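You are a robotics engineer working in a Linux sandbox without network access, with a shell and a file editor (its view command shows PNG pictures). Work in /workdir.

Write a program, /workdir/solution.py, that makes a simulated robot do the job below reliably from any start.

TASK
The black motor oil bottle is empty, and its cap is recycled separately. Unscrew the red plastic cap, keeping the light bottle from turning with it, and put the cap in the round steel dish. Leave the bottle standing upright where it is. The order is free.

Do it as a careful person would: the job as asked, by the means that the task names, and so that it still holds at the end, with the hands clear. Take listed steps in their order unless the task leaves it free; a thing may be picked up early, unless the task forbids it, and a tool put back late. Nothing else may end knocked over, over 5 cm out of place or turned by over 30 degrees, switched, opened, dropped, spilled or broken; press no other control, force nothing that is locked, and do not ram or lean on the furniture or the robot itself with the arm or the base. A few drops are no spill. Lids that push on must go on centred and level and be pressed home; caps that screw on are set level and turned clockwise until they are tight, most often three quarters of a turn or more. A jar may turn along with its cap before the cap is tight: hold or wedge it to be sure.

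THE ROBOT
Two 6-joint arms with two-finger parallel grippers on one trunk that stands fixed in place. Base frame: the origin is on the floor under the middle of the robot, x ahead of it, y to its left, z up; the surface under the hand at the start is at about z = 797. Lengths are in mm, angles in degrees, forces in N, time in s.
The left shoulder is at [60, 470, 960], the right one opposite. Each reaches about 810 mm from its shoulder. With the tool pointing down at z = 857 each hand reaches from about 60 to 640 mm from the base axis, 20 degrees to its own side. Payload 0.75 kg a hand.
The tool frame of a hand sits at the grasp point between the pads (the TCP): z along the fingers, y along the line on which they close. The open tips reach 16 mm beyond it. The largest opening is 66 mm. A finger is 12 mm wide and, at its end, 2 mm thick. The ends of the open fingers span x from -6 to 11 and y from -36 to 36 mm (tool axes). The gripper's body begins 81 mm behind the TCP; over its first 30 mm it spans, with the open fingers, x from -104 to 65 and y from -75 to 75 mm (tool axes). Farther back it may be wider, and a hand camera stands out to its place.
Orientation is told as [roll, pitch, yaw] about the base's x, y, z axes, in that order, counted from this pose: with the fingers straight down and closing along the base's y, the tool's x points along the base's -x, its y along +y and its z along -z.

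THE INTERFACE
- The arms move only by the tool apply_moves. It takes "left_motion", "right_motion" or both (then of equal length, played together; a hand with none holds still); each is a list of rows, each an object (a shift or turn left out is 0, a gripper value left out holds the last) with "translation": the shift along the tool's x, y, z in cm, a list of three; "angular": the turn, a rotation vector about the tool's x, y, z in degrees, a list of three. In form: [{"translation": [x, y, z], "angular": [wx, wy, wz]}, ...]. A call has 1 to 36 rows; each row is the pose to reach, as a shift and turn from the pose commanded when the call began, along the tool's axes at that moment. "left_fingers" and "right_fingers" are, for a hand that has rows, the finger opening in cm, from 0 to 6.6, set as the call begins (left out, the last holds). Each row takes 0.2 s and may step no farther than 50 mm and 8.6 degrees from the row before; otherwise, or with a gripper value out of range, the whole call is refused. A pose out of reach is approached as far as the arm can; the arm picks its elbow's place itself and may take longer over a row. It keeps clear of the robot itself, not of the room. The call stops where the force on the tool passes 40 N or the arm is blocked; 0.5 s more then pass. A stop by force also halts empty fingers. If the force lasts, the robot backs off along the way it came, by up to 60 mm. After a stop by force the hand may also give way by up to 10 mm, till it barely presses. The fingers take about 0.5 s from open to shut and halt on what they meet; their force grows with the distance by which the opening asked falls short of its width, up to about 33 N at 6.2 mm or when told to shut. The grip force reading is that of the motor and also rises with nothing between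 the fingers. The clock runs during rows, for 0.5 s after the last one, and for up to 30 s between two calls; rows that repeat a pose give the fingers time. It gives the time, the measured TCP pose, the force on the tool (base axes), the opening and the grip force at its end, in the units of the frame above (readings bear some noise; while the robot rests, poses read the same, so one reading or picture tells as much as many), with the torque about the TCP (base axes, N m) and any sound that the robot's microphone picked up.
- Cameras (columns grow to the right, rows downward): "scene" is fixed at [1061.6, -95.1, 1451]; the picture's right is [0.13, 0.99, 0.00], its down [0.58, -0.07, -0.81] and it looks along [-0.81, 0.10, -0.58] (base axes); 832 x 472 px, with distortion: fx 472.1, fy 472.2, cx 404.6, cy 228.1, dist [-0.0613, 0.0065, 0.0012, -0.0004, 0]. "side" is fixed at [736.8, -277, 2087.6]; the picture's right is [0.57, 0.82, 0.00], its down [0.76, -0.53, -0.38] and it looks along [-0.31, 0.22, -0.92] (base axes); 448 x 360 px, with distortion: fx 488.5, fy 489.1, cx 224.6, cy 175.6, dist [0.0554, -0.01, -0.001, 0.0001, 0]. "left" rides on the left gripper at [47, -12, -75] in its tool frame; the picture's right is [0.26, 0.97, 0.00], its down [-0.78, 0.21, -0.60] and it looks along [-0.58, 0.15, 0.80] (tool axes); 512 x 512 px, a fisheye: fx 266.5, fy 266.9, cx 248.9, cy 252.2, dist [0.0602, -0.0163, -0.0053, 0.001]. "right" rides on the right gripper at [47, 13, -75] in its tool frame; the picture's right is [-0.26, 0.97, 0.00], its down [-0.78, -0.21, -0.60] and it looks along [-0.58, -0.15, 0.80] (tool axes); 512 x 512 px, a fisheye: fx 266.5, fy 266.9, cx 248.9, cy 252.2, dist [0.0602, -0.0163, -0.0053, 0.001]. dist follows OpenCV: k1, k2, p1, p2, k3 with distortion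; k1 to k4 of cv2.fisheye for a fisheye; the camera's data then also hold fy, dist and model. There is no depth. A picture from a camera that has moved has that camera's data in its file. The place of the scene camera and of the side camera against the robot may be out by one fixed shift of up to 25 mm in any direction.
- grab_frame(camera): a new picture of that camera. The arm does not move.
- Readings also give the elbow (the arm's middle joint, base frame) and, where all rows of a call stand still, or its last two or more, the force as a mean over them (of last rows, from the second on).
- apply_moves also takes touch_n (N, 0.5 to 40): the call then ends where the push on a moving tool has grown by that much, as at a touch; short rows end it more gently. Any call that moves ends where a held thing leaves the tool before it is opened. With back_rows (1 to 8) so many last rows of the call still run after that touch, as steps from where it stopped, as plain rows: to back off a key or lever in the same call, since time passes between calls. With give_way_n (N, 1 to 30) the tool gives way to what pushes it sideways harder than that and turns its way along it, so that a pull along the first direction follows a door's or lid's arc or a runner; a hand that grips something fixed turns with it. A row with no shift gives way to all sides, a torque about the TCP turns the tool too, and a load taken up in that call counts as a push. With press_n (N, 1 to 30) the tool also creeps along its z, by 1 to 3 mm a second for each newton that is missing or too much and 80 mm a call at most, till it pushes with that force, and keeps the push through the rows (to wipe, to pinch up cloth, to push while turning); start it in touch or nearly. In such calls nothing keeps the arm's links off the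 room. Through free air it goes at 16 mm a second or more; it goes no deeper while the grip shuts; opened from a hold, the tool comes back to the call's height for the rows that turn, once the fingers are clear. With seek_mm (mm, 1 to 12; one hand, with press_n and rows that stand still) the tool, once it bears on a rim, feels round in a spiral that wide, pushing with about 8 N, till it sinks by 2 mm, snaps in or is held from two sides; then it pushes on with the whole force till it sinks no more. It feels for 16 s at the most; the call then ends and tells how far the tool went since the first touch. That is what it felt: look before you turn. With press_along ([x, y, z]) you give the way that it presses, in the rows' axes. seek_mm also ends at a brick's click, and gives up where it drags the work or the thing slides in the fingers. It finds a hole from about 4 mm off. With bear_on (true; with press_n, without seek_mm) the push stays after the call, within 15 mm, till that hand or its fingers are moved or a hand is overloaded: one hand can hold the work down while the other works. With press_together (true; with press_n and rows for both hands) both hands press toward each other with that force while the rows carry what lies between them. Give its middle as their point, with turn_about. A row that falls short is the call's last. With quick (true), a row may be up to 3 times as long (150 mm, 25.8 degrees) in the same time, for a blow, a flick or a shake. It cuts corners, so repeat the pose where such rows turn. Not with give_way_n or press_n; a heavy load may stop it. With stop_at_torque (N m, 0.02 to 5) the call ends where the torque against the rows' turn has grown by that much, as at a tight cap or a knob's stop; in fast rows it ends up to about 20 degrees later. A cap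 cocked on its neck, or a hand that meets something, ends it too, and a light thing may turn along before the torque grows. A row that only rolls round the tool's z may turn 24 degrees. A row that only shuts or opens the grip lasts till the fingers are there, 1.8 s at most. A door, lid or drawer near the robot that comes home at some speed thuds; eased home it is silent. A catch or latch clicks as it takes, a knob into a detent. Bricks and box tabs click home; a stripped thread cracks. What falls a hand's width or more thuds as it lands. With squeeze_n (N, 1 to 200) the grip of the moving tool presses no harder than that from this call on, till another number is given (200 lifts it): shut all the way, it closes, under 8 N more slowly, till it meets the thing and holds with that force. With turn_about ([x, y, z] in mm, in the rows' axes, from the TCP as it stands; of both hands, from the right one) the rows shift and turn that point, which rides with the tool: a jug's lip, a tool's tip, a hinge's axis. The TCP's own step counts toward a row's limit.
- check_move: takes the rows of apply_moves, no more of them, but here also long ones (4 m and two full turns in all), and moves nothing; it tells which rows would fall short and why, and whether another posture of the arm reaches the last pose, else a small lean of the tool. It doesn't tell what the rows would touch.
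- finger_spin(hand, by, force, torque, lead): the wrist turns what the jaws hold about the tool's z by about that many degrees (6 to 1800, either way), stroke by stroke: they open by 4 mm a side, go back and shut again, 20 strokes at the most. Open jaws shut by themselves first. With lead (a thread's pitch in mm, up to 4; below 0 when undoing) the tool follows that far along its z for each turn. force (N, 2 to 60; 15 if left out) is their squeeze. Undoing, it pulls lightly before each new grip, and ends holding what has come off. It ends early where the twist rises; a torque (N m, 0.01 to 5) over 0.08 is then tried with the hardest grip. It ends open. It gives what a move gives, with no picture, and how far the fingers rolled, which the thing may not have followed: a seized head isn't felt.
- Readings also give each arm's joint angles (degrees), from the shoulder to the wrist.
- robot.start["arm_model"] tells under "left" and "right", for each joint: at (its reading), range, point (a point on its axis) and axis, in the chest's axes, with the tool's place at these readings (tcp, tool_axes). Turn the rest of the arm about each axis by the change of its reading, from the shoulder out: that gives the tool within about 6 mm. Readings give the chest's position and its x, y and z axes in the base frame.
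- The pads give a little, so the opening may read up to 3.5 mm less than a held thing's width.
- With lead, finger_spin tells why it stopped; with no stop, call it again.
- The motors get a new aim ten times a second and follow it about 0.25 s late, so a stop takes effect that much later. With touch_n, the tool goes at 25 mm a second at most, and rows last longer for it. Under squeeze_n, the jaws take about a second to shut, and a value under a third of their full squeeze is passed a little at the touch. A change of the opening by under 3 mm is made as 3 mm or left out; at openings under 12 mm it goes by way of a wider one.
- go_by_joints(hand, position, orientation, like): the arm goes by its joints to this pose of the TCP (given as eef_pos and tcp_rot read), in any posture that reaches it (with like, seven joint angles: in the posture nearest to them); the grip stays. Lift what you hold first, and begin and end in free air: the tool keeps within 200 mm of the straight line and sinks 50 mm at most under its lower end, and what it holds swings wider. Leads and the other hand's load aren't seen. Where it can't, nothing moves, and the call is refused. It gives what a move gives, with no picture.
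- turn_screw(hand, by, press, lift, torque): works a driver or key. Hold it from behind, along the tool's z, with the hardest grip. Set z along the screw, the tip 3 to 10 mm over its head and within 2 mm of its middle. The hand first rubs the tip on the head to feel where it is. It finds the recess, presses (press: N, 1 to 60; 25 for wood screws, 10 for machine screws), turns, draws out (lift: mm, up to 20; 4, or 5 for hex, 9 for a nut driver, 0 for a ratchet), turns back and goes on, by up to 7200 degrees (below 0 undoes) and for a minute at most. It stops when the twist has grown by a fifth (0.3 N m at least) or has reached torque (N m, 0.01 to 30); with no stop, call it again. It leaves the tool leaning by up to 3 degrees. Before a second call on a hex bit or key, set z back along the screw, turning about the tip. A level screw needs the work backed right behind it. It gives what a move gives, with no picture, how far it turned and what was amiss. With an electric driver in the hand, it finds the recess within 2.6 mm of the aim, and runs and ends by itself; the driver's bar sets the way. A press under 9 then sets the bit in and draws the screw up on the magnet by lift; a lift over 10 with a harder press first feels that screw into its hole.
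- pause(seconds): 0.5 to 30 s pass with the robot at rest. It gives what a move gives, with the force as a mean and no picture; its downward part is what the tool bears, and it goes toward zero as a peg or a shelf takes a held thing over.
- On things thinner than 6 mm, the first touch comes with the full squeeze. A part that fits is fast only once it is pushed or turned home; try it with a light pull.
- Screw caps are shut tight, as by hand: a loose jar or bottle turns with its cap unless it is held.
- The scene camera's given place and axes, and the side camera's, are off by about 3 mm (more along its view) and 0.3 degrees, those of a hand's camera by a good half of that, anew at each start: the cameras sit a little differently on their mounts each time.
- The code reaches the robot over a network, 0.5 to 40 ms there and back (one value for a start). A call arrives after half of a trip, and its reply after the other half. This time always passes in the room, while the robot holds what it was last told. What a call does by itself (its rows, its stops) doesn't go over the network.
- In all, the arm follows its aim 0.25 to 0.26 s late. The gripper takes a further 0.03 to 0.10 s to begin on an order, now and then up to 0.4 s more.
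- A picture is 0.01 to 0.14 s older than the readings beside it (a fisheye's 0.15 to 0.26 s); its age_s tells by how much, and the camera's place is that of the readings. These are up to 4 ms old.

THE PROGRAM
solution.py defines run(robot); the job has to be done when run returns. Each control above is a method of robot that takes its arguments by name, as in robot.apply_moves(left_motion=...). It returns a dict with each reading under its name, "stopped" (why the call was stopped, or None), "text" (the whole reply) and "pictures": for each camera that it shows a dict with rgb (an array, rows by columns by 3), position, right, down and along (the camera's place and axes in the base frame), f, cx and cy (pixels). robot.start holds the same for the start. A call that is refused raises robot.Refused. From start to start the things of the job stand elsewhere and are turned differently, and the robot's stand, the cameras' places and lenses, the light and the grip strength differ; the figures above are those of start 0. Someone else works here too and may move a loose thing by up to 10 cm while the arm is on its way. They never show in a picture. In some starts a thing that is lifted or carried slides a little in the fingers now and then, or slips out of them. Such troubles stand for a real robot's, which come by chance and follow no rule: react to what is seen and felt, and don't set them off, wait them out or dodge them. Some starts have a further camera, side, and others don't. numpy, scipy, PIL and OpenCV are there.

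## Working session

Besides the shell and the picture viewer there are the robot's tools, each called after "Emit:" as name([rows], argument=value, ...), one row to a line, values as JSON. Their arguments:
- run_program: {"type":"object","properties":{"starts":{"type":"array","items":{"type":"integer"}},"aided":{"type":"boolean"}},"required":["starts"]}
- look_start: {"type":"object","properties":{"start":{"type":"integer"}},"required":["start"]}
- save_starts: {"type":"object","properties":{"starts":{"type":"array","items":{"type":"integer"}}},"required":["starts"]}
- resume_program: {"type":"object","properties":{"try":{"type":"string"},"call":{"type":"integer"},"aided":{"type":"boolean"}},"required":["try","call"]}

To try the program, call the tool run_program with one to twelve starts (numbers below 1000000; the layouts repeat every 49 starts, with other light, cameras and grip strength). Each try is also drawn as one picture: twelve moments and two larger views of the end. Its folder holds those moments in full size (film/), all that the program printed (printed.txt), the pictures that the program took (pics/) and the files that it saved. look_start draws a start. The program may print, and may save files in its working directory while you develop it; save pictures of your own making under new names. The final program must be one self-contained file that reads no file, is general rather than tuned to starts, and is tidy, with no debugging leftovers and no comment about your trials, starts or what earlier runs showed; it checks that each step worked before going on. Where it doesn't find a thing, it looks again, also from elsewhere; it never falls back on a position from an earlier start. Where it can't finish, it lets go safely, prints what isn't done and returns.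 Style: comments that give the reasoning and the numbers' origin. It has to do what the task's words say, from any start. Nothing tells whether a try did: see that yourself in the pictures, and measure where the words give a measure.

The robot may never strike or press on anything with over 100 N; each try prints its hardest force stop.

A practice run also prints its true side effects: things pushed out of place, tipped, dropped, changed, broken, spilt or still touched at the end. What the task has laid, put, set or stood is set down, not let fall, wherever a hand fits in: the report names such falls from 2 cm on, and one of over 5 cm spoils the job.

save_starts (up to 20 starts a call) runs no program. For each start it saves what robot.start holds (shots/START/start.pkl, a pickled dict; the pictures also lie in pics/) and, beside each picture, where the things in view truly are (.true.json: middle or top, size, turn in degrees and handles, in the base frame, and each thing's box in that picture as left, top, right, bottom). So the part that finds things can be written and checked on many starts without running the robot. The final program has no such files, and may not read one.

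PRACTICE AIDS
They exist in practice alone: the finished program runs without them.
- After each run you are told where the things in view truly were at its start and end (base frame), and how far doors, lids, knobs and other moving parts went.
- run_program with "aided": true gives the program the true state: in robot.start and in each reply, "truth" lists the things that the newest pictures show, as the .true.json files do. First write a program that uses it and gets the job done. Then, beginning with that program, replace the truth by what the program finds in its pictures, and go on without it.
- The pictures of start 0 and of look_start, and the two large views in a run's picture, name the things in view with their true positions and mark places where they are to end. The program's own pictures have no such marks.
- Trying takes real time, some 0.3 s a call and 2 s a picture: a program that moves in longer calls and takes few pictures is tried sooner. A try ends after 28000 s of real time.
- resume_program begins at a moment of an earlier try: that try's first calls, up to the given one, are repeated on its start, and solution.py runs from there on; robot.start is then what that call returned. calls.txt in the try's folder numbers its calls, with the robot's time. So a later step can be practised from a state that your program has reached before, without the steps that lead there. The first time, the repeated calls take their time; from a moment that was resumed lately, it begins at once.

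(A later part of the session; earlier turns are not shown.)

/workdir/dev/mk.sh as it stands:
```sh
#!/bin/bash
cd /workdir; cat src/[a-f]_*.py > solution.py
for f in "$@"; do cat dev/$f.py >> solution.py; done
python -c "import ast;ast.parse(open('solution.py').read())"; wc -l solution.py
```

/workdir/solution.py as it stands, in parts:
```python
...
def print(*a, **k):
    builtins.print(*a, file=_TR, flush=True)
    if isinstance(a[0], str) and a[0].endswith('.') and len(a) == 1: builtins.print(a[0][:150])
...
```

Emit:
run_program(starts=[252822,396886,612304,874014,164691,922477,401314,22006,348935,656313,449730,293323], aided=true)

```text
start 252822: the program ran to its end; ended at 184 s after 177 calls; force stops 0; side effects: none; picture: runs/031_start252822/film.png
truly, at the start (base frame, mm): motor oil bottle middle [345.0, 123.0, 908.0], turned -68.0 degrees; lid middle [345.0, 123.0, 1012.0], turned -68.0 degrees; steel parts dish middle [620.0, -124.0, 818.0], turned 59.0 degrees
truly, at the end (base frame, mm): motor oil bottle middle [341.0, 120.0, 908.0], turned -67.0 degrees; lid middle [621.0, -125.0, 822.0], turned -174.0 degrees; steel parts dish middle [619.0, -123.0, 818.0], turned 60.0 degrees
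The cap lies in the dish.

start 396886: the program ran to its end; ended at 180 s after 183 calls; force stops 0; side effects: none; picture: runs/031_start396886/film.png
truly, at the start (base frame, mm): motor oil bottle middle [482.0, 60.0, 908.0], turned 6.0 degrees; lid middle [482.0, 60.0, 1012.0], turned 6.0 degrees; steel parts dish middle [633.0, -154.0, 818.0], turned -79.0 degrees
truly, at the end (base frame, mm): motor oil bottle middle [484.0, 58.0, 908.0], turned 6.0 degrees; lid middle [632.0, -155.0, 822.0], turned -77.0 degrees; steel parts dish middle [633.0, -154.0, 818.0], turned -79.0 degrees
truly, parts that move: flashlight button slides from 0 (shut) to 2 (open) mm: -0 at the start, -0 to -0 on the way, -0 at the end; lockout tail cap turns from 0 (shut) to 90 (open) degrees: 0 at the start, 0 to 0 on the way, 0 at the end
The cap lies in the dish.

start 612304: the program ran to its end; ended at 172 s after 168 calls; force stops 0; side effects: none; picture: runs/031_start612304/film.png
truly, at the start (base frame, mm): motor oil bottle middle [384.0, 64.0, 908.0], turned 136.0 degrees; lid middle [384.0, 64.0, 1012.0], turned 136.0 degrees; steel parts dish middle [578.0, -24.0, 818.0], turned -167.0 degrees
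truly, at the end (base frame, mm): motor oil bottle middle [385.0, 65.0, 909.0], turned 135.0 degrees; lid middle [580.0, -24.0, 822.0], turned 20.0 degrees; steel parts dish middle [578.0, -24.0, 818.0], turned -167.0 degrees
truly, parts that move: lockout tail cap turns from 0 (shut) to 90 (open) degrees: 0 at the start, 0 to 0 on the way, 0 at the end
The cap lies in the dish.

start 874014: the program ran to its end; ended at 173 s after 171 calls; force stops 0; side effects: none; picture: runs/031_start874014/film.png
truly, at the start (base frame, mm): motor oil bottle middle [358.0, 149.0, 908.0], turned -73.0 degrees; lid middle [358.0, 149.0, 1012.0], turned -73.0 degrees; steel parts dish middle [601.0, -95.0, 818.0], turned -113.0 degrees; sponge middle [610.0, 180.0, 813.0]
truly, at the end (base frame, mm): motor oil bottle middle [361.0, 145.0, 909.0], turned -73.0 degrees; lid middle [599.0, -100.0, 822.0], turned -149.0 degrees; steel parts dish middle [603.0, -96.0, 818.0], turned -113.0 degrees
The cap lies in the dish.

start 164691: the program ran to its end; ended at 169 s after 167 calls; force stops 0; side effects: none; picture: runs/031_start164691/film.png
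truly, at the start (base frame, mm): motor oil bottle middle [413.0, 87.0, 908.0], turned -175.0 degrees; lid middle [413.0, 87.0, 1012.0], turned -175.0 degrees; steel parts dish middle [598.0, -66.0, 818.0], turned 11.0 degrees
truly, at the end (base frame, mm): motor oil bottle middle [415.0, 87.0, 908.0], turned -176.0 degrees; lid middle [595.0, -66.0, 822.0], turned 98.0 degrees; steel parts dish middle [596.0, -68.0, 818.0], turned 15.0 degrees
truly, parts that move: lockout tail cap turns from 0 (shut) to 90 (open) degrees: 0 at the start, 0 to 0 on the way, 0 at the end
The cap lies in the dish.

start 922477: the program ran to its end; ended at 142 s after 132 calls; force stops 0; side effects: none; picture: runs/031_start922477/film.png
truly, at the start (base frame, mm): motor oil bottle middle [363.0, 43.0, 908.0], turned -174.0 degrees; lid middle [363.0, 43.0, 1012.0], turned -174.0 degrees; steel parts dish middle [576.0, -47.0, 818.0], turned 153.0 degrees
truly, at the end (base frame, mm): motor oil bottle middle [364.0, 40.0, 908.0], turned -173.0 degrees; lid middle [575.0, -46.0, 822.0], turned 82.0 degrees; steel parts dish middle [577.0, -47.0, 818.0], turned 153.0 degrees
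truly, parts that move: lockout tail cap turns from 0 (shut) to 90 (open) degrees: 0 at the start, 0 to 0 on the way, 0 at the end
The cap lies in the dish.

start 401314: the program ran to its end; ended at 173 s after 169 calls; force stops 0; side effects: none; picture: runs/031_start401314/film.png
truly, at the start (base frame, mm): motor oil bottle middle [376.0, 97.0, 908.0], turned 70.0 degrees; lid middle [376.0, 97.0, 1012.0], turned 70.0 degrees; steel parts dish middle [646.0, -95.0, 818.0], turned -23.0 degrees
truly, at the end (base frame, mm): motor oil bottle middle [378.0, 94.0, 908.0], turned 70.0 degrees; lid middle [645.0, -95.0, 822.0], turned -43.0 degrees; steel parts dish middle [647.0, -97.0, 818.0], turned -22.0 degrees
truly, parts that move: lockout tail cap turns from 0 (shut) to 90 (open) degrees: 0 at the start, 0 to 0 on the way, 0 at the end
The cap lies in the dish.

start 22006: the program ran to its end; ended at 142 s after 130 calls; force stops 0; side effects: none; picture: runs/031_start22006/film.png
truly, at the start (base frame, mm): motor oil bottle middle [283.0, 77.0, 908.0], turned -62.0 degrees; lid middle [283.0, 77.0, 1012.0], turned -62.0 degrees; steel parts dish middle [569.0, -44.0, 818.0], turned 159.0 degrees; sponge middle [610.0, 180.0, 813.0]
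truly, at the end (base frame, mm): motor oil bottle middle [284.0, 76.0, 908.0], turned -62.0 degrees; lid middle [569.0, -45.0, 822.0], turned 179.0 degrees; steel parts dish middle [569.0, -44.0, 818.0], turned 159.0 degrees
truly, parts that move: lockout tail cap turns from 0 (shut) to 90 (open) degrees: 0 at the start, 0 to 0 on the way, 0 at the end
The cap lies in the dish.

start 348935: the program ran to its end; ended at 180 s after 163 calls; force stops 0; side effects: none; picture: runs/031_start348935/film.png
truly, at the start (base frame, mm): motor oil bottle middle [270.0, 195.0, 908.0], turned -82.0 degrees; lid middle [270.0, 195.0, 1012.0], turned -83.0 degrees; steel parts dish middle [554.0, -156.0, 818.0], turned -9.0 degrees
truly, at the end (base frame, mm): motor oil bottle middle [271.0, 196.0, 908.0], turned -82.0 degrees; lid middle [556.0, -156.0, 822.0], turned -177.0 degrees; steel parts dish middle [554.0, -156.0, 818.0], turned -9.0 degrees
truly, parts that move: lockout tail cap turns from 0 (shut) to 90 (open) degrees: 0 at the start, 0 to 0 on the way, 0 at the end
The cap lies in the dish.

start 656313: the program ran to its end; ended at 181 s after 175 calls; force stops 0; side effects: none; picture: runs/031_start656313/film.png
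truly, at the start (base frame, mm): motor oil bottle middle [441.0, 56.0, 908.0], turned 105.0 degrees; lid middle [441.0, 56.0, 1012.0], turned 105.0 degrees; steel parts dish middle [599.0, -105.0, 818.0], turned 59.0 degrees
truly, at the end (base frame, mm): motor oil bottle middle [442.0, 53.0, 908.0], turned 105.0 degrees; lid middle [595.0, -107.0, 822.0], turned 1.0 degrees; steel parts dish middle [599.0, -105.0, 818.0], turned 59.0 degrees
The cap lies in the dish.

start 449730: the program ran to its end; ended at 204 s after 187 calls; force stops 0; side effects: none; picture: runs/031_start449730/film.png
truly, at the start (base frame, mm): motor oil bottle middle [496.0, 124.0, 908.0], turned -47.0 degrees; lid middle [496.0, 124.0, 1012.0], turned -47.0 degrees; steel parts dish middle [683.0, -101.0, 818.0], turned 172.0 degrees
truly, at the end (base frame, mm): motor oil bottle middle [503.0, 126.0, 908.0], turned -46.0 degrees; lid middle [671.0, -104.0, 822.0], turned -156.0 degrees; steel parts dish middle [683.0, -101.0, 818.0], turned 172.0 degrees
truly, parts that move: lockout tail cap turns from 0 (shut) to 90 (open) degrees: 0 at the start, 0 to 0 on the way, 0 at the end
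The cap lies in the dish.

start 293323: the program ran to its end; ended at 172 s after 161 calls; force stops 0; side effects: none; picture: runs/031_start293323/film.png
truly, at the start (base frame, mm): motor oil bottle middle [330.0, 78.0, 908.0], turned -49.0 degrees; lid middle [330.0, 78.0, 1012.0], turned -49.0 degrees; steel parts dish middle [590.0, -154.0, 818.0], turned -44.0 degrees
truly, at the end (base frame, mm): motor oil bottle middle [333.0, 77.0, 909.0], turned -49.0 degrees; lid middle [592.0, -156.0, 822.0], turned -129.0 degrees; steel parts dish middle [590.0, -154.0, 818.0], turned -44.0 degrees
truly, parts that move: lockout tail cap turns from 0 (shut) to 90 (open) degrees: 0 at the start, 0 to 0 on the way, 0 at the end
The cap lies in the dish.
```

```bash
cd /workdir && dev/mk.sh && md5sum solution.py && for d in runs/031_*; do echo -n "$d tilt: "; grep -oE "mot \[[^]]*\] y[-0-9.]+ t[0-9]+" $d/trace.txt | grep -oE "t[0-9]+$" | tr -d t | tr '\n' ' '; echo -n "| stops "; grep -c STOP $d/trace.txt; grep -E "SOUND|afresh|again" $d/trace.txt; grep -A2 "PULL True" $d/trace.txt | tail -1 | cut -c1-110; done
```

```text
1461 solution.py
f489ca34e6ae7f3044673e2f309e4cc8  solution.py
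runs/031_start164691 tilt: 0 0 0 0 0 0 0 0 0 0 0 0 0 0 0 0 0 0 0 0 | stops 0
  t136 r follow at [ 399.2   57.9 1091.6] e [-0.6  1.3  0.8] [-0.  -0.4  0.4] F 28 q4 60 w 38.4 o [380.1  77.2
runs/031_start22006 tilt: 0 0 1 0 0 0 1 0 1 1 1 0 0 0 | stops 0
  t106 r follow at [ 296.3   38.1 1092. ] e [-1.1 -0.4  0.7] [-0.5 -0.2  0. ] F 8 q4 57 w 38.2 o [282.2 113.7 
runs/031_start252822 tilt: 0 0 0 0 0 0 0 0 0 1 1 1 1 0 0 0 0 0 0 0 | stops 0
  t148 r follow at [ 347.9   84.1 1101.3] e [0.  0.6 1. ] [ 0.3 -0.2 -0.1] F 28 q4 58 w 37.6 o [325.2 140.6 89
runs/031_start293323 tilt: 0 0 0 0 0 0 1 0 0 0 0 0 0 0 0 0 0 0 | stops 0
  t139 r follow at [ 336.8   40.9 1096.7] e [-0.6 -1.1  0.7] [ 0.  -0.1 -0.1] F 23 q4 54 w 37.7 o [325.5 117.1
runs/031_start348935 tilt: 0 0 0 0 0 0 0 0 0 0 0 0 0 0 0 0 0 0 | stops 0
  t101 l follow at [ 259.3  230.4 1095.7] e [-1.1  1.8 -0.3] [-0.2  0.3 -0. ] F 8 q4 122 w 37.8 o [282.5 162.9
runs/031_start396886 tilt: 0 0 0 0 0 0 0 0 0 0 0 0 0 0 0 0 0 0 0 0 | stops 0
  t144 r follow at [ 476.6   23.3 1089.9] e [1.6 0.  0.1] [ 0.2 -0.3 -0.1] F 29 q4 59 w 37.5 o [454.1  52.1 89
runs/031_start401314 tilt: 0 0 0 0 0 0 0 0 0 1 0 1 1 0 0 0 0 0 0 0 | stops 0
  t138 r follow at [ 369.5   65.  1084.9] e [-0.5 -0.5 -0.4] [-0.1 -0.1  0.2] F 24 q4 62 w 38.4 o [390.  123.4
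runs/031_start449730 tilt: 0 1 2 2 2 2 3 2 3 2 3 2 3 2 2 2 2 0 0 0 | stops 0
  t159 r follow at [ 386.    37.4 1099.5] e [0.  0.3 3.7] [ 0.6 -0.3 -0.1] F 24 q4 64 w 37.8 o [389.3 107.1 91
runs/031_start612304 tilt: 0 0 0 1 1 1 1 1 1 1 1 2 1 2 2 2 2 0 0 0 | stops 0
  t137 r follow at [ 388.4   32.2 1091.7] e [ 0.9  0.  -1.4] [-0.1  0.  -0.3] F 25 q4 52 w 37.8 o [368.   85.6
runs/031_start656313 tilt: 0 0 0 0 0 0 0 0 0 0 0 0 0 0 0 0 0 0 0 0 | stops 0
  t144 r follow at [ 432.1   18.2 1093.2] e [-0.2 -0.7  2. ] [ 0.1 -0.1  0.1] F 24 q4 60 w 37.6 o [434.9  88. 
runs/031_start874014 tilt: 0 0 0 0 1 1 1 1 1 1 2 2 2 2 2 2 2 0 0 0 | stops 0
  t139 r follow at [ 344.5  120.8 1088.8] e [-0.8  1.1  1.3] [ 0.1 -0.2  0. ] F 29 q4 57 w 38.1 o [363.5 186.5
runs/031_start922477 tilt: 0 0 0 0 0 0 0 1 1 0 0 0 0 0 | stops 0
  t107 r follow at [ 375.6   12.6 1086. ] e [-1.7 -0.4  3. ] [ 0.4 -0.3  0.1] F 10 q4 37 w 37.6 o [317.8  18.3
```

```bash
cd /workdir && cp solution.py dev/final_candidate.py && grep -c -i -E "development|_FAULTS|trace|truth" solution.py; python -c "
import random
random.seed(77)
L=list(range(49)); random.shuffle(L)
S=[49*random.randrange(20,20000)+l for l in L]
for i in range(0,49,10): print(S[i:i+10])"
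```

```text
0
[927231, 741539, 128359, 864799, 171978, 437594, 715091, 887352, 196043, 565257]
[851486, 91512, 649776, 936257, 973357, 853509, 398898, 352868, 920473, 759288]
[647439, 223100, 618060, 21521, 57371, 84863, 797082, 64294, 575874, 695923]
[190272, 412072, 810216, 904655, 785911, 90829, 758070, 153820, 237695, 479847]
[853860, 148402, 28536, 780528, 567711, 668081, 925132, 2127, 100858]
```

Emit:
run_program(starts=[927231,741539,128359,864799,171978,437594,715091,887352,196043,565257], aided=false)

```text
start 927231: the program ran to its end; ended at 149 s after 130 calls; force stops 0; side effects: none; picture: runs/032_start927231/film.png
truly, at the start (base frame, mm): motor oil bottle middle [376.0, 97.0, 908.0], turned 70.0 degrees; lid middle [376.0, 97.0, 1012.0], turned 70.0 degrees; steel parts dish middle [646.0, -95.0, 818.0], turned -23.0 degrees
truly, at the end (base frame, mm): motor oil bottle middle [373.0, 96.0, 908.0], turned 70.0 degrees; lid middle [645.0, -94.0, 822.0], turned -49.0 degrees; steel parts dish middle [646.0, -95.0, 818.0], turned -23.0 degrees
truly, parts that move: flashlight button slides from 0 (shut) to 2 (open) mm: -0 at the start, -0 to -0 on the way, -0 at the end; lockout tail cap turns from 0 (shut) to 90 (open) degrees: 0 at the start, 0 to 0 on the way, 0 at the end
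The cap lies in the dish.

start 741539: the program ran to its end; ended at 169 s after 149 calls; force stops 1, the hardest at 40 N; side effects: none; picture: runs/032_start741539/film.png
truly, at the start (base frame, mm): motor oil bottle middle [429.0, 72.0, 908.0], turned 8.0 degrees; lid middle [429.0, 72.0, 1012.0], turned 8.0 degrees; steel parts dish middle [719.0, -158.0, 818.0], turned 12.0 degrees
truly, at the end (base frame, mm): motor oil bottle middle [433.0, 70.0, 909.0], turned 7.0 degrees; lid middle [714.0, -160.0, 822.0], turned -130.0 degrees; steel parts dish middle [719.0, -158.0, 818.0], turned 13.0 degrees
truly, parts that move: flashlight button slides from 0 (shut) to 2 (open) mm: -0 at the start, -0 to -0 on the way, -0 at the end; lockout tail cap turns from 0 (shut) to 90 (open) degrees: 0 at the start, 0 to 0 on the way, 0 at the end
The cap lies in the dish.

start 128359: the program ran to its end; ended at 139 s after 119 calls; force stops 0; side effects: none; picture: runs/032_start128359/film.png
truly, at the start (base frame, mm): motor oil bottle middle [405.0, -1.0, 908.0], turned -101.0 degrees; lid middle [405.0, -1.0, 1012.0], turned -101.0 degrees; steel parts dish middle [660.0, -146.0, 818.0], turned 148.0 degrees
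truly, at the end (base frame, mm): motor oil bottle middle [407.0, -2.0, 909.0], turned -100.0 degrees; lid middle [660.0, -145.0, 822.0], turned 155.0 degrees; steel parts dish middle [660.0, -146.0, 818.0], turned 148.0 degrees
truly, parts that move: lockout tail cap turns from 0 (shut) to 90 (open) degrees: 0 at the start, 0 to 0 on the way, 0 at the end
The cap lies in the dish.

start 864799: the program ran to its end; ended at 179 s after 143 calls; force stops 0; side effects: none; picture: runs/032_start864799/film.png
truly, at the start (base frame, mm): motor oil bottle middle [496.0, 148.0, 908.0], turned 81.0 degrees; lid middle [496.0, 148.0, 1012.0], turned 81.0 degrees; steel parts dish middle [575.0, -117.0, 818.0], turned -144.0 degrees
truly, at the end (base frame, mm): motor oil bottle middle [498.0, 149.0, 909.0], turned 80.0 degrees; lid middle [579.0, -115.0, 822.0], turned -10.0 degrees; steel parts dish middle [575.0, -117.0, 818.0], turned -144.0 degrees
truly, parts that move: lockout tail cap turns from 0 (shut) to 90 (open) degrees: 0 at the start, 0 to 0 on the way, 0 at the end
The cap lies in the dish.

start 171978: the program ran to its end; ended at 200 s after 171 calls; force stops 0; side effects: none; picture: runs/032_start171978/film.png
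truly, at the start (base frame, mm): motor oil bottle middle [441.0, 118.0, 908.0], turned 143.0 degrees; lid middle [441.0, 118.0, 1012.0], turned 143.0 degrees; steel parts dish middle [598.0, -165.0, 818.0], turned 81.0 degrees
truly, at the end (base frame, mm): motor oil bottle middle [444.0, 115.0, 908.0], turned 144.0 degrees; lid middle [596.0, -171.0, 822.0], turned 70.0 degrees; steel parts dish middle [599.0, -168.0, 818.0], turned 77.0 degrees
The cap lies in the dish.

start 437594: the program ran to its end; ended at 153 s after 129 calls; force stops 0; side effects: none; picture: runs/032_start437594/film.png
truly, at the start (base frame, mm): motor oil bottle middle [491.0, -30.0, 908.0], turned -19.0 degrees; lid middle [491.0, -30.0, 1012.0], turned -20.0 degrees; steel parts dish middle [657.0, -189.0, 818.0], turned 5.0 degrees
truly, at the end (base frame, mm): motor oil bottle middle [496.0, -31.0, 908.0], turned -19.0 degrees; lid middle [658.0, -186.0, 822.0], turned -126.0 degrees; steel parts dish middle [657.0, -189.0, 818.0], turned 5.0 degrees
truly, parts that move: flashlight button slides from 0 (shut) to 2 (open) mm: -0 at the start, -0 to -0 on the way, -0 at the end; lockout tail cap turns from 0 (shut) to 90 (open) degrees: 0 at the start, 0 to 0 on the way, 0 at the end
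The cap lies in the dish.

start 715091: the program ran to its end; ended at 148 s after 122 calls; force stops 0; side effects: none; picture: runs/032_start715091/film.png
truly, at the start (base frame, mm): motor oil bottle middle [379.0, 30.0, 908.0], turned -175.0 degrees; lid middle [379.0, 30.0, 1012.0], turned -175.0 degrees; steel parts dish middle [576.0, -55.0, 818.0], turned -119.0 degrees
truly, at the end (base frame, mm): motor oil bottle middle [381.0, 31.0, 909.0], turned -176.0 degrees; lid middle [576.0, -54.0, 822.0], turned 84.0 degrees; steel parts dish middle [576.0, -55.0, 818.0], turned -119.0 degrees
truly, parts that move: lockout tail cap turns from 0 (shut) to 90 (open) degrees: 0 at the start, 0 to 0 on the way, 0 at the end
The cap lies in the dish.

start 887352: the program ran to its end; ended at 161 s after 127 calls; force stops 0; side effects: none; picture: runs/032_start887352/film.png
truly, at the start (base frame, mm): motor oil bottle middle [532.0, 203.0, 908.0], turned -87.0 degrees; lid middle [532.0, 203.0, 1012.0], turned -87.0 degrees; steel parts dish middle [607.0, -112.0, 818.0], turned 10.0 degrees
truly, at the end (base frame, mm): motor oil bottle middle [530.0, 202.0, 908.0], turned -86.0 degrees; lid middle [607.0, -109.0, 822.0], turned 165.0 degrees; steel parts dish middle [607.0, -112.0, 818.0], turned 10.0 degrees
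truly, parts that move: flashlight button slides from 0 (shut) to 2 (open) mm: -0 at the start, -0 to -0 on the way, -0 at the end; lockout tail cap turns from 0 (shut) to 90 (open) degrees: 0 at the start, 0 to 0 on the way, 0 at the end
The cap lies in the dish.

start 196043: the program ran to its end; ended at 157 s after 121 calls; force stops 0; side effects: none; picture: runs/032_start196043/film.png
truly, at the start (base frame, mm): motor oil bottle middle [436.0, 203.0, 908.0], turned 98.0 degrees; lid middle [436.0, 203.0, 1012.0], turned 98.0 degrees; steel parts dish middle [655.0, -95.0, 818.0], turned -163.0 degrees
truly, at the end (base frame, mm): motor oil bottle middle [439.0, 203.0, 909.0], turned 98.0 degrees; lid middle [656.0, -93.0, 822.0], turned -9.0 degrees; steel parts dish middle [655.0, -95.0, 818.0], turned -163.0 degrees
truly, parts that move: lockout tail cap turns from 0 (shut) to 90 (open) degrees: 0 at the start, 0 to 0 on the way, 0 at the end
The cap lies in the dish.

start 565257: the program ran to its end; ended at 188 s after 156 calls; force stops 0; side effects: none; picture: runs/032_start565257/film.png
truly, at the start (base frame, mm): motor oil bottle middle [476.0, 126.0, 908.0], turned 109.0 degrees; lid middle [476.0, 126.0, 1012.0], turned 109.0 degrees; steel parts dish middle [606.0, -183.0, 818.0], turned -129.0 degrees; sponge middle [610.0, 80.0, 813.0]
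truly, at the end (base frame, mm): motor oil bottle middle [479.0, 119.0, 909.0], turned 110.0 degrees; lid middle [600.0, -187.0, 822.0], turned 43.0 degrees; steel parts dish middle [603.0, -185.0, 818.0], turned -124.0 degrees
The cap lies in the dish.
```

Emit:
run_program(starts=[851486,91512,649776,936257,973357,853509,398898,352868,920473,759288], aided=false)

```text
start 851486: the program ran to its end; ended at 146 s after 121 calls; force stops 0; side effects: none; picture: runs/033_start851486/film.png
truly, at the start (base frame, mm): motor oil bottle middle [281.0, 69.0, 908.0], turned -155.0 degrees; lid middle [281.0, 69.0, 1012.0], turned -155.0 degrees; steel parts dish middle [637.0, 20.0, 818.0], turned -82.0 degrees
truly, at the end (base frame, mm): motor oil bottle middle [281.0, 66.0, 908.0], turned -155.0 degrees; lid middle [636.0, 25.0, 822.0], turned 170.0 degrees; steel parts dish middle [636.0, 22.0, 818.0], turned -78.0 degrees
truly, parts that move: lockout tail cap turns from 0 (shut) to 90 (open) degrees: 0 at the start, 0 to 0 on the way, 0 at the end
The cap lies in the dish.

start 91512: the program ran to its end; ended at 210 s after 174 calls; force stops 0; side effects: none; picture: runs/033_start91512/film.png
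truly, at the start (base frame, mm): motor oil bottle middle [443.0, -18.0, 908.0], turned -152.0 degrees; lid middle [443.0, -18.0, 1012.0], turned -152.0 degrees; steel parts dish middle [691.0, -152.0, 818.0], turned 163.0 degrees
truly, at the end (base frame, mm): motor oil bottle middle [448.0, -18.0, 909.0], turned -152.0 degrees; lid middle [692.0, -153.0, 822.0], turned 168.0 degrees; steel parts dish middle [691.0, -152.0, 818.0], turned 162.0 degrees
truly, parts that move: flashlight button slides from 0 (shut) to 2 (open) mm: -0 at the start, -0 to -0 on the way, -0 at the end; lockout tail cap turns from 0 (shut) to 90 (open) degrees: 0 at the start, 0 to 0 on the way, 0 at the end
The cap lies in the dish.

start 649776: the program ran to its end; ended at 144 s after 119 calls; force stops 0; side effects: none; picture: runs/033_start649776/film.png
truly, at the start (base frame, mm): motor oil bottle middle [386.0, 38.0, 908.0], turned 156.0 degrees; lid middle [386.0, 38.0, 1012.0], turned 156.0 degrees; steel parts dish middle [661.0, -163.0, 818.0], turned -167.0 degrees
truly, at the end (base frame, mm): motor oil bottle middle [387.0, 34.0, 908.0], turned 158.0 degrees; lid middle [664.0, -163.0, 822.0], turned 63.0 degrees; steel parts dish middle [664.0, -164.0, 818.0], turned -167.0 degrees
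truly, parts that move: lockout tail cap turns from 0 (shut) to 90 (open) degrees: 0 at the start, 0 to 0 on the way, 0 at the end
The cap lies in the dish.

start 936257: the program ran to its end; ended at 172 s after 141 calls; force stops 0; side effects: none; picture: runs/033_start936257/film.png
truly, at the start (base frame, mm): motor oil bottle middle [452.0, -9.0, 908.0], turned 0.0 degrees; lid middle [452.0, -9.0, 1012.0], turned 0.0 degrees; steel parts dish middle [639.0, -125.0, 818.0], turned 86.0 degrees
truly, at the end (base frame, mm): motor oil bottle middle [454.0, -10.0, 908.0], turned 0.0 degrees; lid middle [638.0, -125.0, 822.0], turned -75.0 degrees; steel parts dish middle [639.0, -125.0, 818.0], turned 86.0 degrees
truly, parts that move: flashlight button slides from 0 (shut) to 2 (open) mm: -0 at the start, -0 to -0 on the way, -0 at the end; lockout tail cap turns from 0 (shut) to 90 (open) degrees: 0 at the start, 0 to 0 on the way, 0 at the end
The cap lies in the dish.

start 973357: the program ran to its end; ended at 151 s after 120 calls; force stops 0; side effects: none; picture: runs/033_start973357/film.png
truly, at the start (base frame, mm): motor oil bottle middle [423.0, 68.0, 908.0], turned -86.0 degrees; lid middle [423.0, 68.0, 1012.0], turned -86.0 degrees; steel parts dish middle [574.0, 23.0, 818.0], turned -149.0 degrees; sponge middle [610.0, 180.0, 813.0]
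truly, at the end (base frame, mm): motor oil bottle middle [422.0, 71.0, 909.0], turned -88.0 degrees; lid middle [577.0, 23.0, 822.0], turned -168.0 degrees; steel parts dish middle [574.0, 23.0, 818.0], turned -149.0 degrees
truly, parts that move: lockout tail cap turns from 0 (shut) to 90 (open) degrees: 0 at the start, 0 to 0 on the way, 0 at the end
The cap lies in the dish.

start 853509: the program ran to its end; ended at 176 s after 155 calls; force stops 0; side effects: none; picture: runs/033_start853509/film.png
truly, at the start (base frame, mm): motor oil bottle middle [482.0, 37.0, 908.0], turned 147.0 degrees; lid middle [482.0, 37.0, 1012.0], turned 146.0 degrees; steel parts dish middle [631.0, -159.0, 818.0], turned -133.0 degrees
truly, at the end (base frame, mm): motor oil bottle middle [486.0, 35.0, 909.0], turned 147.0 degrees; lid middle [629.0, -156.0, 822.0], turned 50.0 degrees; steel parts dish middle [631.0, -159.0, 818.0], turned -133.0 degrees
truly, parts that move: lockout tail cap turns from 0 (shut) to 90 (open) degrees: 0 at the start, 0 to 0 on the way, 0 at the end
The cap lies in the dish.

start 398898: the program ran to its end; ended at 203 s after 153 calls; force stops 0; side effects: none; picture: runs/033_start398898/film.png
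truly, at the start (base frame, mm): motor oil bottle middle [451.0, 251.0, 908.0], turned 65.0 degrees; lid middle [451.0, 251.0, 1012.0], turned 65.0 degrees; steel parts dish middle [646.0, 38.0, 818.0], turned 87.0 degrees
truly, at the end (base frame, mm): motor oil bottle middle [452.0, 251.0, 909.0], turned 66.0 degrees; lid middle [628.0, 58.0, 822.0], turned 47.0 degrees; steel parts dish middle [644.0, 38.0, 818.0], turned 85.0 degrees
The cap lies in the dish.

start 352868: the program ran to its end; ended at 188 s after 151 calls; force stops 0; side effects: none; picture: runs/033_start352868/film.png
truly, at the start (base frame, mm): motor oil bottle middle [452.0, 66.0, 908.0], turned -138.0 degrees; lid middle [452.0, 66.0, 1012.0], turned -138.0 degrees; steel parts dish middle [589.0, -111.0, 818.0], turned 177.0 degrees
truly, at the end (base frame, mm): motor oil bottle middle [455.0, 68.0, 909.0], turned -138.0 degrees; lid middle [587.0, -109.0, 822.0], turned 89.0 degrees; steel parts dish middle [589.0, -111.0, 818.0], turned 177.0 degrees
truly, parts that move: flashlight button slides from 0 (shut) to 2 (open) mm: -0 at the start, -0 to -0 on the way, -0 at the end
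The cap lies in the dish.

start 920473: the program ran to its end; ended at 205 s after 165 calls; force stops 0; side effects: none; picture: runs/033_start920473/film.png
truly, at the start (base frame, mm): motor oil bottle middle [496.0, 124.0, 908.0], turned -47.0 degrees; lid middle [496.0, 124.0, 1012.0], turned -47.0 degrees; steel parts dish middle [683.0, -101.0, 818.0], turned 172.0 degrees
truly, at the end (base frame, mm): motor oil bottle middle [497.0, 130.0, 909.0], turned -46.0 degrees; lid middle [675.0, -104.0, 822.0], turned -169.0 degrees; steel parts dish middle [683.0, -101.0, 818.0], turned 172.0 degrees
truly, parts that move: flashlight button slides from 0 (shut) to 2 (open) mm: -0 at the start, -0 to -0 on the way, -0 at the end; lockout tail cap turns from 0 (shut) to 90 (open) degrees: 0 at the start, 0 to 0 on the way, 0 at the end
The cap lies in the dish.

start 759288: the program ran to its end; ended at 139 s after 120 calls; force stops 0; side effects: none; picture: runs/033_start759288/film.png
truly, at the start (base frame, mm): motor oil bottle middle [362.0, -2.0, 908.0], turned -125.0 degrees; lid middle [362.0, -2.0, 1012.0], turned -125.0 degrees; steel parts dish middle [543.0, -71.0, 818.0], turned 44.0 degrees
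truly, at the end (base frame, mm): motor oil bottle middle [360.0, -3.0, 908.0], turned -124.0 degrees; lid middle [539.0, -70.0, 822.0], turned 144.0 degrees; steel parts dish middle [543.0, -71.0, 818.0], turned 45.0 degrees
truly, parts that move: lockout tail cap turns from 0 (shut) to 90 (open) degrees: 0 at the start, 0 to 0 on the way, 0 at the end
The cap lies in the dish.
```

Emit:
run_program(starts=[647439,223100,618060,21521,57371,84863,797082,64294,575874,695923], aided=false)

```text
start 647439: the program ran to its end; ended at 171 s after 150 calls; force stops 0; side effects: none; picture: runs/034_start647439/film.png
truly, at the start (base frame, mm): motor oil bottle middle [413.0, 87.0, 908.0], turned -175.0 degrees; lid middle [413.0, 87.0, 1012.0], turned -175.0 degrees; steel parts dish middle [598.0, -66.0, 818.0], turned 11.0 degrees; sponge middle [610.0, 130.0, 813.0]
truly, at the end (base frame, mm): motor oil bottle middle [415.0, 81.0, 908.0], turned -174.0 degrees; lid middle [597.0, -66.0, 822.0], turned 98.0 degrees; steel parts dish middle [596.0, -68.0, 818.0], turned 14.0 degrees
truly, parts that move: lockout tail cap turns from 0 (shut) to 90 (open) degrees: 0 at the start, 0 to 0 on the way, 0 at the end
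The cap lies in the dish.

start 223100: the program ran to its end; ended at 163 s after 136 calls; force stops 0; side effects: none; picture: runs/034_start223100/film.png
truly, at the start (base frame, mm): motor oil bottle middle [363.0, 43.0, 908.0], turned -174.0 degrees; lid middle [363.0, 43.0, 1012.0], turned -174.0 degrees; steel parts dish middle [576.0, -47.0, 818.0], turned 153.0 degrees
truly, at the end (base frame, mm): motor oil bottle middle [366.0, 38.0, 908.0], turned -173.0 degrees; lid middle [575.0, -47.0, 822.0], turned 119.0 degrees; steel parts dish middle [577.0, -47.0, 818.0], turned 153.0 degrees
truly, parts that move: flashlight button slides from 0 (shut) to 2 (open) mm: -0 at the start, -0 to -0 on the way, -0 at the end; lockout tail cap turns from 0 (shut) to 90 (open) degrees: 0 at the start, 0 to 0 on the way, 0 at the end
The cap lies in the dish.

start 618060: the program ran to its end; ended at 172 s after 128 calls; force stops 0; side effects: none; picture: runs/034_start618060/film.png
truly, at the start (base frame, mm): motor oil bottle middle [477.0, 188.0, 908.0], turned -171.0 degrees; lid middle [477.0, 188.0, 1012.0], turned -171.0 degrees; steel parts dish middle [647.0, -69.0, 818.0], turned -176.0 degrees
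truly, at the end (base frame, mm): motor oil bottle middle [479.0, 187.0, 908.0], turned -170.0 degrees; lid middle [645.0, -73.0, 822.0], turned 63.0 degrees; steel parts dish middle [647.0, -69.0, 818.0], turned -176.0 degrees
truly, parts that move: lockout tail cap turns from 0 (shut) to 90 (open) degrees: 0 at the start, 0 to 0 on the way, 0 at the end
The cap lies in the dish.

start 21521: the program ran to its end; ended at 177 s after 143 calls; force stops 0; side effects: none; picture: runs/034_start21521/film.png
truly, at the start (base frame, mm): motor oil bottle middle [419.0, 116.0, 908.0], turned 37.0 degrees; lid middle [419.0, 116.0, 1012.0], turned 37.0 degrees; steel parts dish middle [663.0, -133.0, 818.0], turned -148.0 degrees
truly, at the end (base frame, mm): motor oil bottle middle [423.0, 117.0, 908.0], turned 37.0 degrees; lid middle [660.0, -137.0, 822.0], turned -48.0 degrees; steel parts dish middle [663.0, -133.0, 818.0], turned -148.0 degrees
truly, parts that move: lockout tail cap turns from 0 (shut) to 90 (open) degrees: 0 at the start, 0 to 0 on the way, 0 at the end
The cap lies in the dish.

start 57371: the program ran to its end; ended at 227 s after 190 calls; force stops 0; side effects: none; picture: runs/034_start57371/film.png
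truly, at the start (base frame, mm): motor oil bottle middle [421.0, -38.0, 908.0], turned -147.0 degrees; lid middle [421.0, -38.0, 1012.0], turned -147.0 degrees; steel parts dish middle [606.0, -141.0, 818.0], turned -109.0 degrees
truly, at the end (base frame, mm): motor oil bottle middle [427.0, -38.0, 909.0], turned -147.0 degrees; lid middle [607.0, -141.0, 822.0], turned 146.0 degrees; steel parts dish middle [606.0, -141.0, 818.0], turned -109.0 degrees
truly, parts that move: lockout tail cap turns from 0 (shut) to 90 (open) degrees: 0 at the start, 0 to 0 on the way, 0 at the end; flashlight button slides from 0 (shut) to 2 (open) mm: -0 at the start, -0 to -0 on the way, -0 at the end
The cap lies in the dish.

start 84863: the program ran to its end; ended at 285 s after 234 calls; force stops 0; side effects: none; picture: runs/034_start84863/film.png
truly, at the start (base frame, mm): motor oil bottle middle [414.0, 78.0, 908.0], turned 112.0 degrees; lid middle [414.0, 78.0, 1012.0], turned 112.0 degrees; steel parts dish middle [654.0, -55.0, 818.0], turned -178.0 degrees
truly, at the end (base frame, mm): motor oil bottle middle [412.0, 74.0, 908.0], turned 113.0 degrees; lid middle [645.0, -61.0, 822.0], turned -8.0 degrees; steel parts dish middle [654.0, -55.0, 818.0], turned -177.0 degrees
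truly, parts that move: lockout tail cap turns from 0 (shut) to 90 (open) degrees: 0 at the start, 0 to 0 on the way, 0 at the end; flashlight button slides from 0 (shut) to 2 (open) mm: -0 at the start, -0 to -0 on the way, -0 at the end
Looking again: the right hand does not see the bottle.
Looking again: the right hand does not see the bottle.
Looking again: the right hand does not see the bottle.
Starting afresh: the bottle has to be found anew.
Looking again: the bottle is not where it was.
Starting afresh: the bottle has to be found anew.
Looking again: the right hand does not see the bottle.
Looking again: the right hand does not see the bottle.
Starting afresh: the bottle has to be found anew.
Looking again: the right hand does not see the bottle.
Looking again: the right hand does not see the bottle.
Starting afresh: the bottle has to be found anew.
Looking again: the bottle is not where it was.
Starting afresh: the bottle has to be found anew.
Looking again: the bottle is not where it was.
Starting afresh: the bottle has to be found anew.
Looking again: the right hand does not see the bottle.
Looking again: the right hand does not see the bottle.
Starting afresh: the bottle has to be found anew.
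Looking again: the bottle is not where it was.
Starting afresh: the bottle has to be found anew.
Looking again: the bottle is not where it was.
Starting afresh: the bottle has to be found anew.
Not done: the cap is off the bottle but not in the dish.

start 797082: the program ran to its end; ended at 184 s after 155 calls; force stops 0; side effects: none; picture: runs/034_start797082/film.png
truly, at the start (base frame, mm): motor oil bottle middle [497.0, 76.0, 908.0], turned -59.0 degrees; lid middle [497.0, 76.0, 1012.0], turned -59.0 degrees; steel parts dish middle [666.0, -72.0, 818.0], turned 20.0 degrees
truly, at the end (base frame, mm): motor oil bottle middle [499.0, 74.0, 908.0], turned -59.0 degrees; lid middle [660.0, -78.0, 822.0], turned -171.0 degrees; steel parts dish middle [666.0, -72.0, 818.0], turned 20.0 degrees
truly, parts that move: lockout tail cap turns from 0 (shut) to 90 (open) degrees: 0 at the start, 0 to 0 on the way, 0 at the end
The cap lies in the dish.

start 64294: the program ran to its end; ended at 178 s after 146 calls; force stops 0; side effects: none; picture: runs/034_start64294/film.png
truly, at the start (base frame, mm): motor oil bottle middle [270.0, 195.0, 908.0], turned -82.0 degrees; lid middle [270.0, 195.0, 1012.0], turned -83.0 degrees; steel parts dish middle [554.0, -156.0, 818.0], turned -9.0 degrees
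truly, at the end (base frame, mm): motor oil bottle middle [272.0, 197.0, 908.0], turned -82.0 degrees; lid middle [559.0, -156.0, 822.0], turned -176.0 degrees; steel parts dish middle [554.0, -156.0, 818.0], turned -9.0 degrees
truly, parts that move: flashlight button slides from 0 (shut) to 2 (open) mm: -0 at the start, -0 to -0 on the way, -0 at the end; lockout tail cap turns from 0 (shut) to 90 (open) degrees: 0 at the start, 0 to 0 on the way, 0 at the end
The cap lies in the dish.

start 575874: the program ran to its end; ended at 186 s after 148 calls; force stops 0; side effects: none; picture: runs/034_start575874/film.png
truly, at the start (base frame, mm): motor oil bottle middle [338.0, -52.0, 908.0], turned -158.0 degrees; lid middle [338.0, -52.0, 1012.0], turned -159.0 degrees; steel parts dish middle [675.0, -220.0, 818.0], turned 179.0 degrees
truly, at the end (base frame, mm): motor oil bottle middle [339.0, -49.0, 909.0], turned -158.0 degrees; lid middle [678.0, -215.0, 822.0], turned 120.0 degrees; steel parts dish middle [675.0, -220.0, 818.0], turned 179.0 degrees
truly, parts that move: lockout tail cap turns from 0 (shut) to 90 (open) degrees: 0 at the start, 0 to 0 on the way, 0 at the end; flashlight button slides from 0 (shut) to 2 (open) mm: -0 at the start, -0 to -0 on the way, -0 at the end
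The cap lies in the dish.

start 695923: the program ran to its end; ended at 172 s after 149 calls; force stops 0; side effects: none; picture: runs/034_start695923/film.png
truly, at the start (base frame, mm): motor oil bottle middle [330.0, 90.0, 908.0], turned 0.0 degrees; lid middle [330.0, 90.0, 1012.0], turned 0.0 degrees; steel parts dish middle [596.0, -32.0, 818.0], turned -73.0 degrees
truly, at the end (base frame, mm): motor oil bottle middle [332.0, 89.0, 908.0], turned -1.0 degrees; lid middle [588.0, -37.0, 822.0], turned -115.0 degrees; steel parts dish middle [596.0, -32.0, 818.0], turned -73.0 degrees
truly, parts that move: flashlight button slides from 0 (shut) to 2 (open) mm: -0 at the start, -0 to -0 on the way, -0 at the end; lockout tail cap turns from 0 (shut) to 90 (open) degrees: 0 at the start, 0 to 0 on the way, 0 at the end
The cap lies in the dish.
```

Emit:
run_program(starts=[190272,412072,810216,904655,785911,90829,758070,153820,237695,479847], aided=false)

```text
start 190272: the program ran to its end; ended at 140 s after 111 calls; force stops 0; side effects: none; picture: runs/035_start190272/film.png
truly, at the start (base frame, mm): motor oil bottle middle [283.0, 77.0, 908.0], turned -62.0 degrees; lid middle [283.0, 77.0, 1012.0], turned -62.0 degrees; steel parts dish middle [569.0, -44.0, 818.0], turned 159.0 degrees; sponge middle [610.0, 180.0, 813.0]
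truly, at the end (base frame, mm): motor oil bottle middle [287.0, 74.0, 908.0], turned -63.0 degrees; lid middle [569.0, -45.0, 822.0], turned -179.0 degrees; steel parts dish middle [569.0, -44.0, 818.0], turned 159.0 degrees
truly, parts that move: lockout tail cap turns from 0 (shut) to 90 (open) degrees: 0 at the start, 0 to 0 on the way, 0 at the end
The cap lies in the dish.

start 412072: the program ran to its end; ended at 179 s after 154 calls; force stops 0; side effects: none; picture: runs/035_start412072/film.png
truly, at the start (base frame, mm): motor oil bottle middle [345.0, 123.0, 908.0], turned -68.0 degrees; lid middle [345.0, 123.0, 1012.0], turned -68.0 degrees; steel parts dish middle [620.0, -124.0, 818.0], turned 59.0 degrees
truly, at the end (base frame, mm): motor oil bottle middle [344.0, 121.0, 908.0], turned -68.0 degrees; lid middle [621.0, -125.0, 822.0], turned -175.0 degrees; steel parts dish middle [620.0, -124.0, 818.0], turned 60.0 degrees
The cap lies in the dish.

start 810216: the program ran to its end; ended at 166 s after 147 calls; force stops 0; side effects: none; picture: runs/035_start810216/film.png
truly, at the start (base frame, mm): motor oil bottle middle [358.0, 149.0, 908.0], turned -73.0 degrees; lid middle [358.0, 149.0, 1012.0], turned -73.0 degrees; steel parts dish middle [601.0, -95.0, 818.0], turned -113.0 degrees; sponge middle [610.0, 180.0, 813.0]
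truly, at the end (base frame, mm): motor oil bottle middle [360.0, 149.0, 909.0], turned -74.0 degrees; lid middle [599.0, -100.0, 822.0], turned -149.0 degrees; steel parts dish middle [601.0, -95.0, 818.0], turned -113.0 degrees
truly, parts that move: lockout tail cap turns from 0 (shut) to 90 (open) degrees: 0 at the start, 0 to 0 on the way, 0 at the end
The cap lies in the dish.

start 904655: the program ran to its end; ended at 182 s after 147 calls; force stops 0; side effects: none; picture: runs/035_start904655/film.png
truly, at the start (base frame, mm): motor oil bottle middle [511.0, 73.0, 908.0], turned 50.0 degrees; lid middle [511.0, 73.0, 1012.0], turned 50.0 degrees; steel parts dish middle [643.0, -148.0, 818.0], turned 2.0 degrees
truly, at the end (base frame, mm): motor oil bottle middle [510.0, 76.0, 908.0], turned 49.0 degrees; lid middle [644.0, -146.0, 822.0], turned -51.0 degrees; steel parts dish middle [643.0, -148.0, 818.0], turned 2.0 degrees
truly, parts that move: lockout tail cap turns from 0 (shut) to 90 (open) degrees: 0 at the start, 0 to 0 on the way, 0 at the end; flashlight button slides from 0 (shut) to 2 (open) mm: -0 at the start, -0 to -0 on the way, -0 at the end
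The cap lies in the dish.

start 785911: the program ran to its end; ended at 177 s after 151 calls; force stops 0; side effects: none; picture: runs/035_start785911/film.png
truly, at the start (base frame, mm): motor oil bottle middle [384.0, 64.0, 908.0], turned 136.0 degrees; lid middle [384.0, 64.0, 1012.0], turned 136.0 degrees; steel parts dish middle [578.0, -24.0, 818.0], turned -167.0 degrees; sponge middle [610.0, 130.0, 813.0]
truly, at the end (base frame, mm): motor oil bottle middle [385.0, 65.0, 909.0], turned 136.0 degrees; lid middle [579.0, -24.0, 822.0], turned 21.0 degrees; steel parts dish middle [578.0, -24.0, 818.0], turned -167.0 degrees
truly, parts that move: lockout tail cap turns from 0 (shut) to 90 (open) degrees: 0 at the start, 0 to 0 on the way, 0 at the end
The cap lies in the dish.

start 90829: the program ran to its end; ended at 178 s after 144 calls; force stops 0; side effects: none; picture: runs/035_start90829/film.png
truly, at the start (base frame, mm): motor oil bottle middle [464.0, 52.0, 908.0], turned 130.0 degrees; lid middle [464.0, 52.0, 1012.0], turned 130.0 degrees; steel parts dish middle [716.0, -156.0, 818.0], turned 71.0 degrees
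truly, at the end (base frame, mm): motor oil bottle middle [465.0, 45.0, 908.0], turned 131.0 degrees; lid middle [707.0, -159.0, 822.0], turned 1.0 degrees; steel parts dish middle [716.0, -156.0, 818.0], turned 71.0 degrees
truly, parts that move: lockout tail cap turns from 0 (shut) to 90 (open) degrees: 0 at the start, 0 to 0 on the way, 0 at the end
The cap lies in the dish.

start 758070: the program ran to its end; ended at 179 s after 151 calls; force stops 0; side effects: none; picture: runs/035_start758070/film.png
truly, at the start (base frame, mm): motor oil bottle middle [384.0, 170.0, 908.0], turned 127.0 degrees; lid middle [384.0, 170.0, 1012.0], turned 127.0 degrees; steel parts dish middle [636.0, -109.0, 818.0], turned 106.0 degrees
truly, at the end (base frame, mm): motor oil bottle middle [387.0, 170.0, 908.0], turned 127.0 degrees; lid middle [629.0, -112.0, 822.0], turned 20.0 degrees; steel parts dish middle [636.0, -109.0, 818.0], turned 106.0 degrees
truly, parts that move: lockout tail cap turns from 0 (shut) to 90 (open) degrees: 0 at the start, 0 to 0 on the way, 0 at the end
The cap lies in the dish.

start 153820: the program ran to its end; ended at 161 s after 137 calls; force stops 0; side effects: none; picture: runs/035_start153820/film.png
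truly, at the start (base frame, mm): motor oil bottle middle [330.0, 78.0, 908.0], turned -49.0 degrees; lid middle [330.0, 78.0, 1012.0], turned -49.0 degrees; steel parts dish middle [590.0, -154.0, 818.0], turned -44.0 degrees
truly, at the end (base frame, mm): motor oil bottle middle [332.0, 77.0, 909.0], turned -49.0 degrees; lid middle [589.0, -155.0, 822.0], turned -129.0 degrees; steel parts dish middle [590.0, -154.0, 818.0], turned -44.0 degrees
truly, parts that move: lockout tail cap turns from 0 (shut) to 90 (open) degrees: 0 at the start, 0 to 0 on the way, 0 at the end
The cap lies in the dish.

start 237695: the program ran to its end; ended at 214 s after 175 calls; force stops 0; side effects: none; picture: runs/035_start237695/film.png
truly, at the start (base frame, mm): motor oil bottle middle [468.0, 118.0, 908.0], turned -61.0 degrees; lid middle [468.0, 118.0, 1012.0], turned -61.0 degrees; steel parts dish middle [702.0, -124.0, 818.0], turned -98.0 degrees
truly, at the end (base frame, mm): motor oil bottle middle [471.0, 119.0, 909.0], turned -60.0 degrees; lid middle [692.0, -129.0, 822.0], turned -173.0 degrees; steel parts dish middle [702.0, -124.0, 818.0], turned -98.0 degrees
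truly, parts that move: lockout tail cap turns from 0 (shut) to 90 (open) degrees: 0 at the start, 0 to 0 on the way, 0 at the end
The cap lies in the dish.

start 479847: the program ran to its end; ended at 194 s after 163 calls; force stops 1, the hardest at 40 N; side effects: none; picture: runs/035_start479847/film.png
truly, at the start (base frame, mm): motor oil bottle middle [405.0, 144.0, 908.0], turned -45.0 degrees; lid middle [405.0, 144.0, 1012.0], turned -45.0 degrees; steel parts dish middle [642.0, -107.0, 818.0], turned 96.0 degrees
truly, at the end (base frame, mm): motor oil bottle middle [406.0, 139.0, 908.0], turned -44.0 degrees; lid middle [639.0, -110.0, 822.0], turned -114.0 degrees; steel parts dish middle [642.0, -107.0, 818.0], turned 96.0 degrees
truly, parts that move: lockout tail cap turns from 0 (shut) to 90 (open) degrees: 0 at the start, 0 to 0 on the way, 0 at the end
The cap lies in the dish.
```

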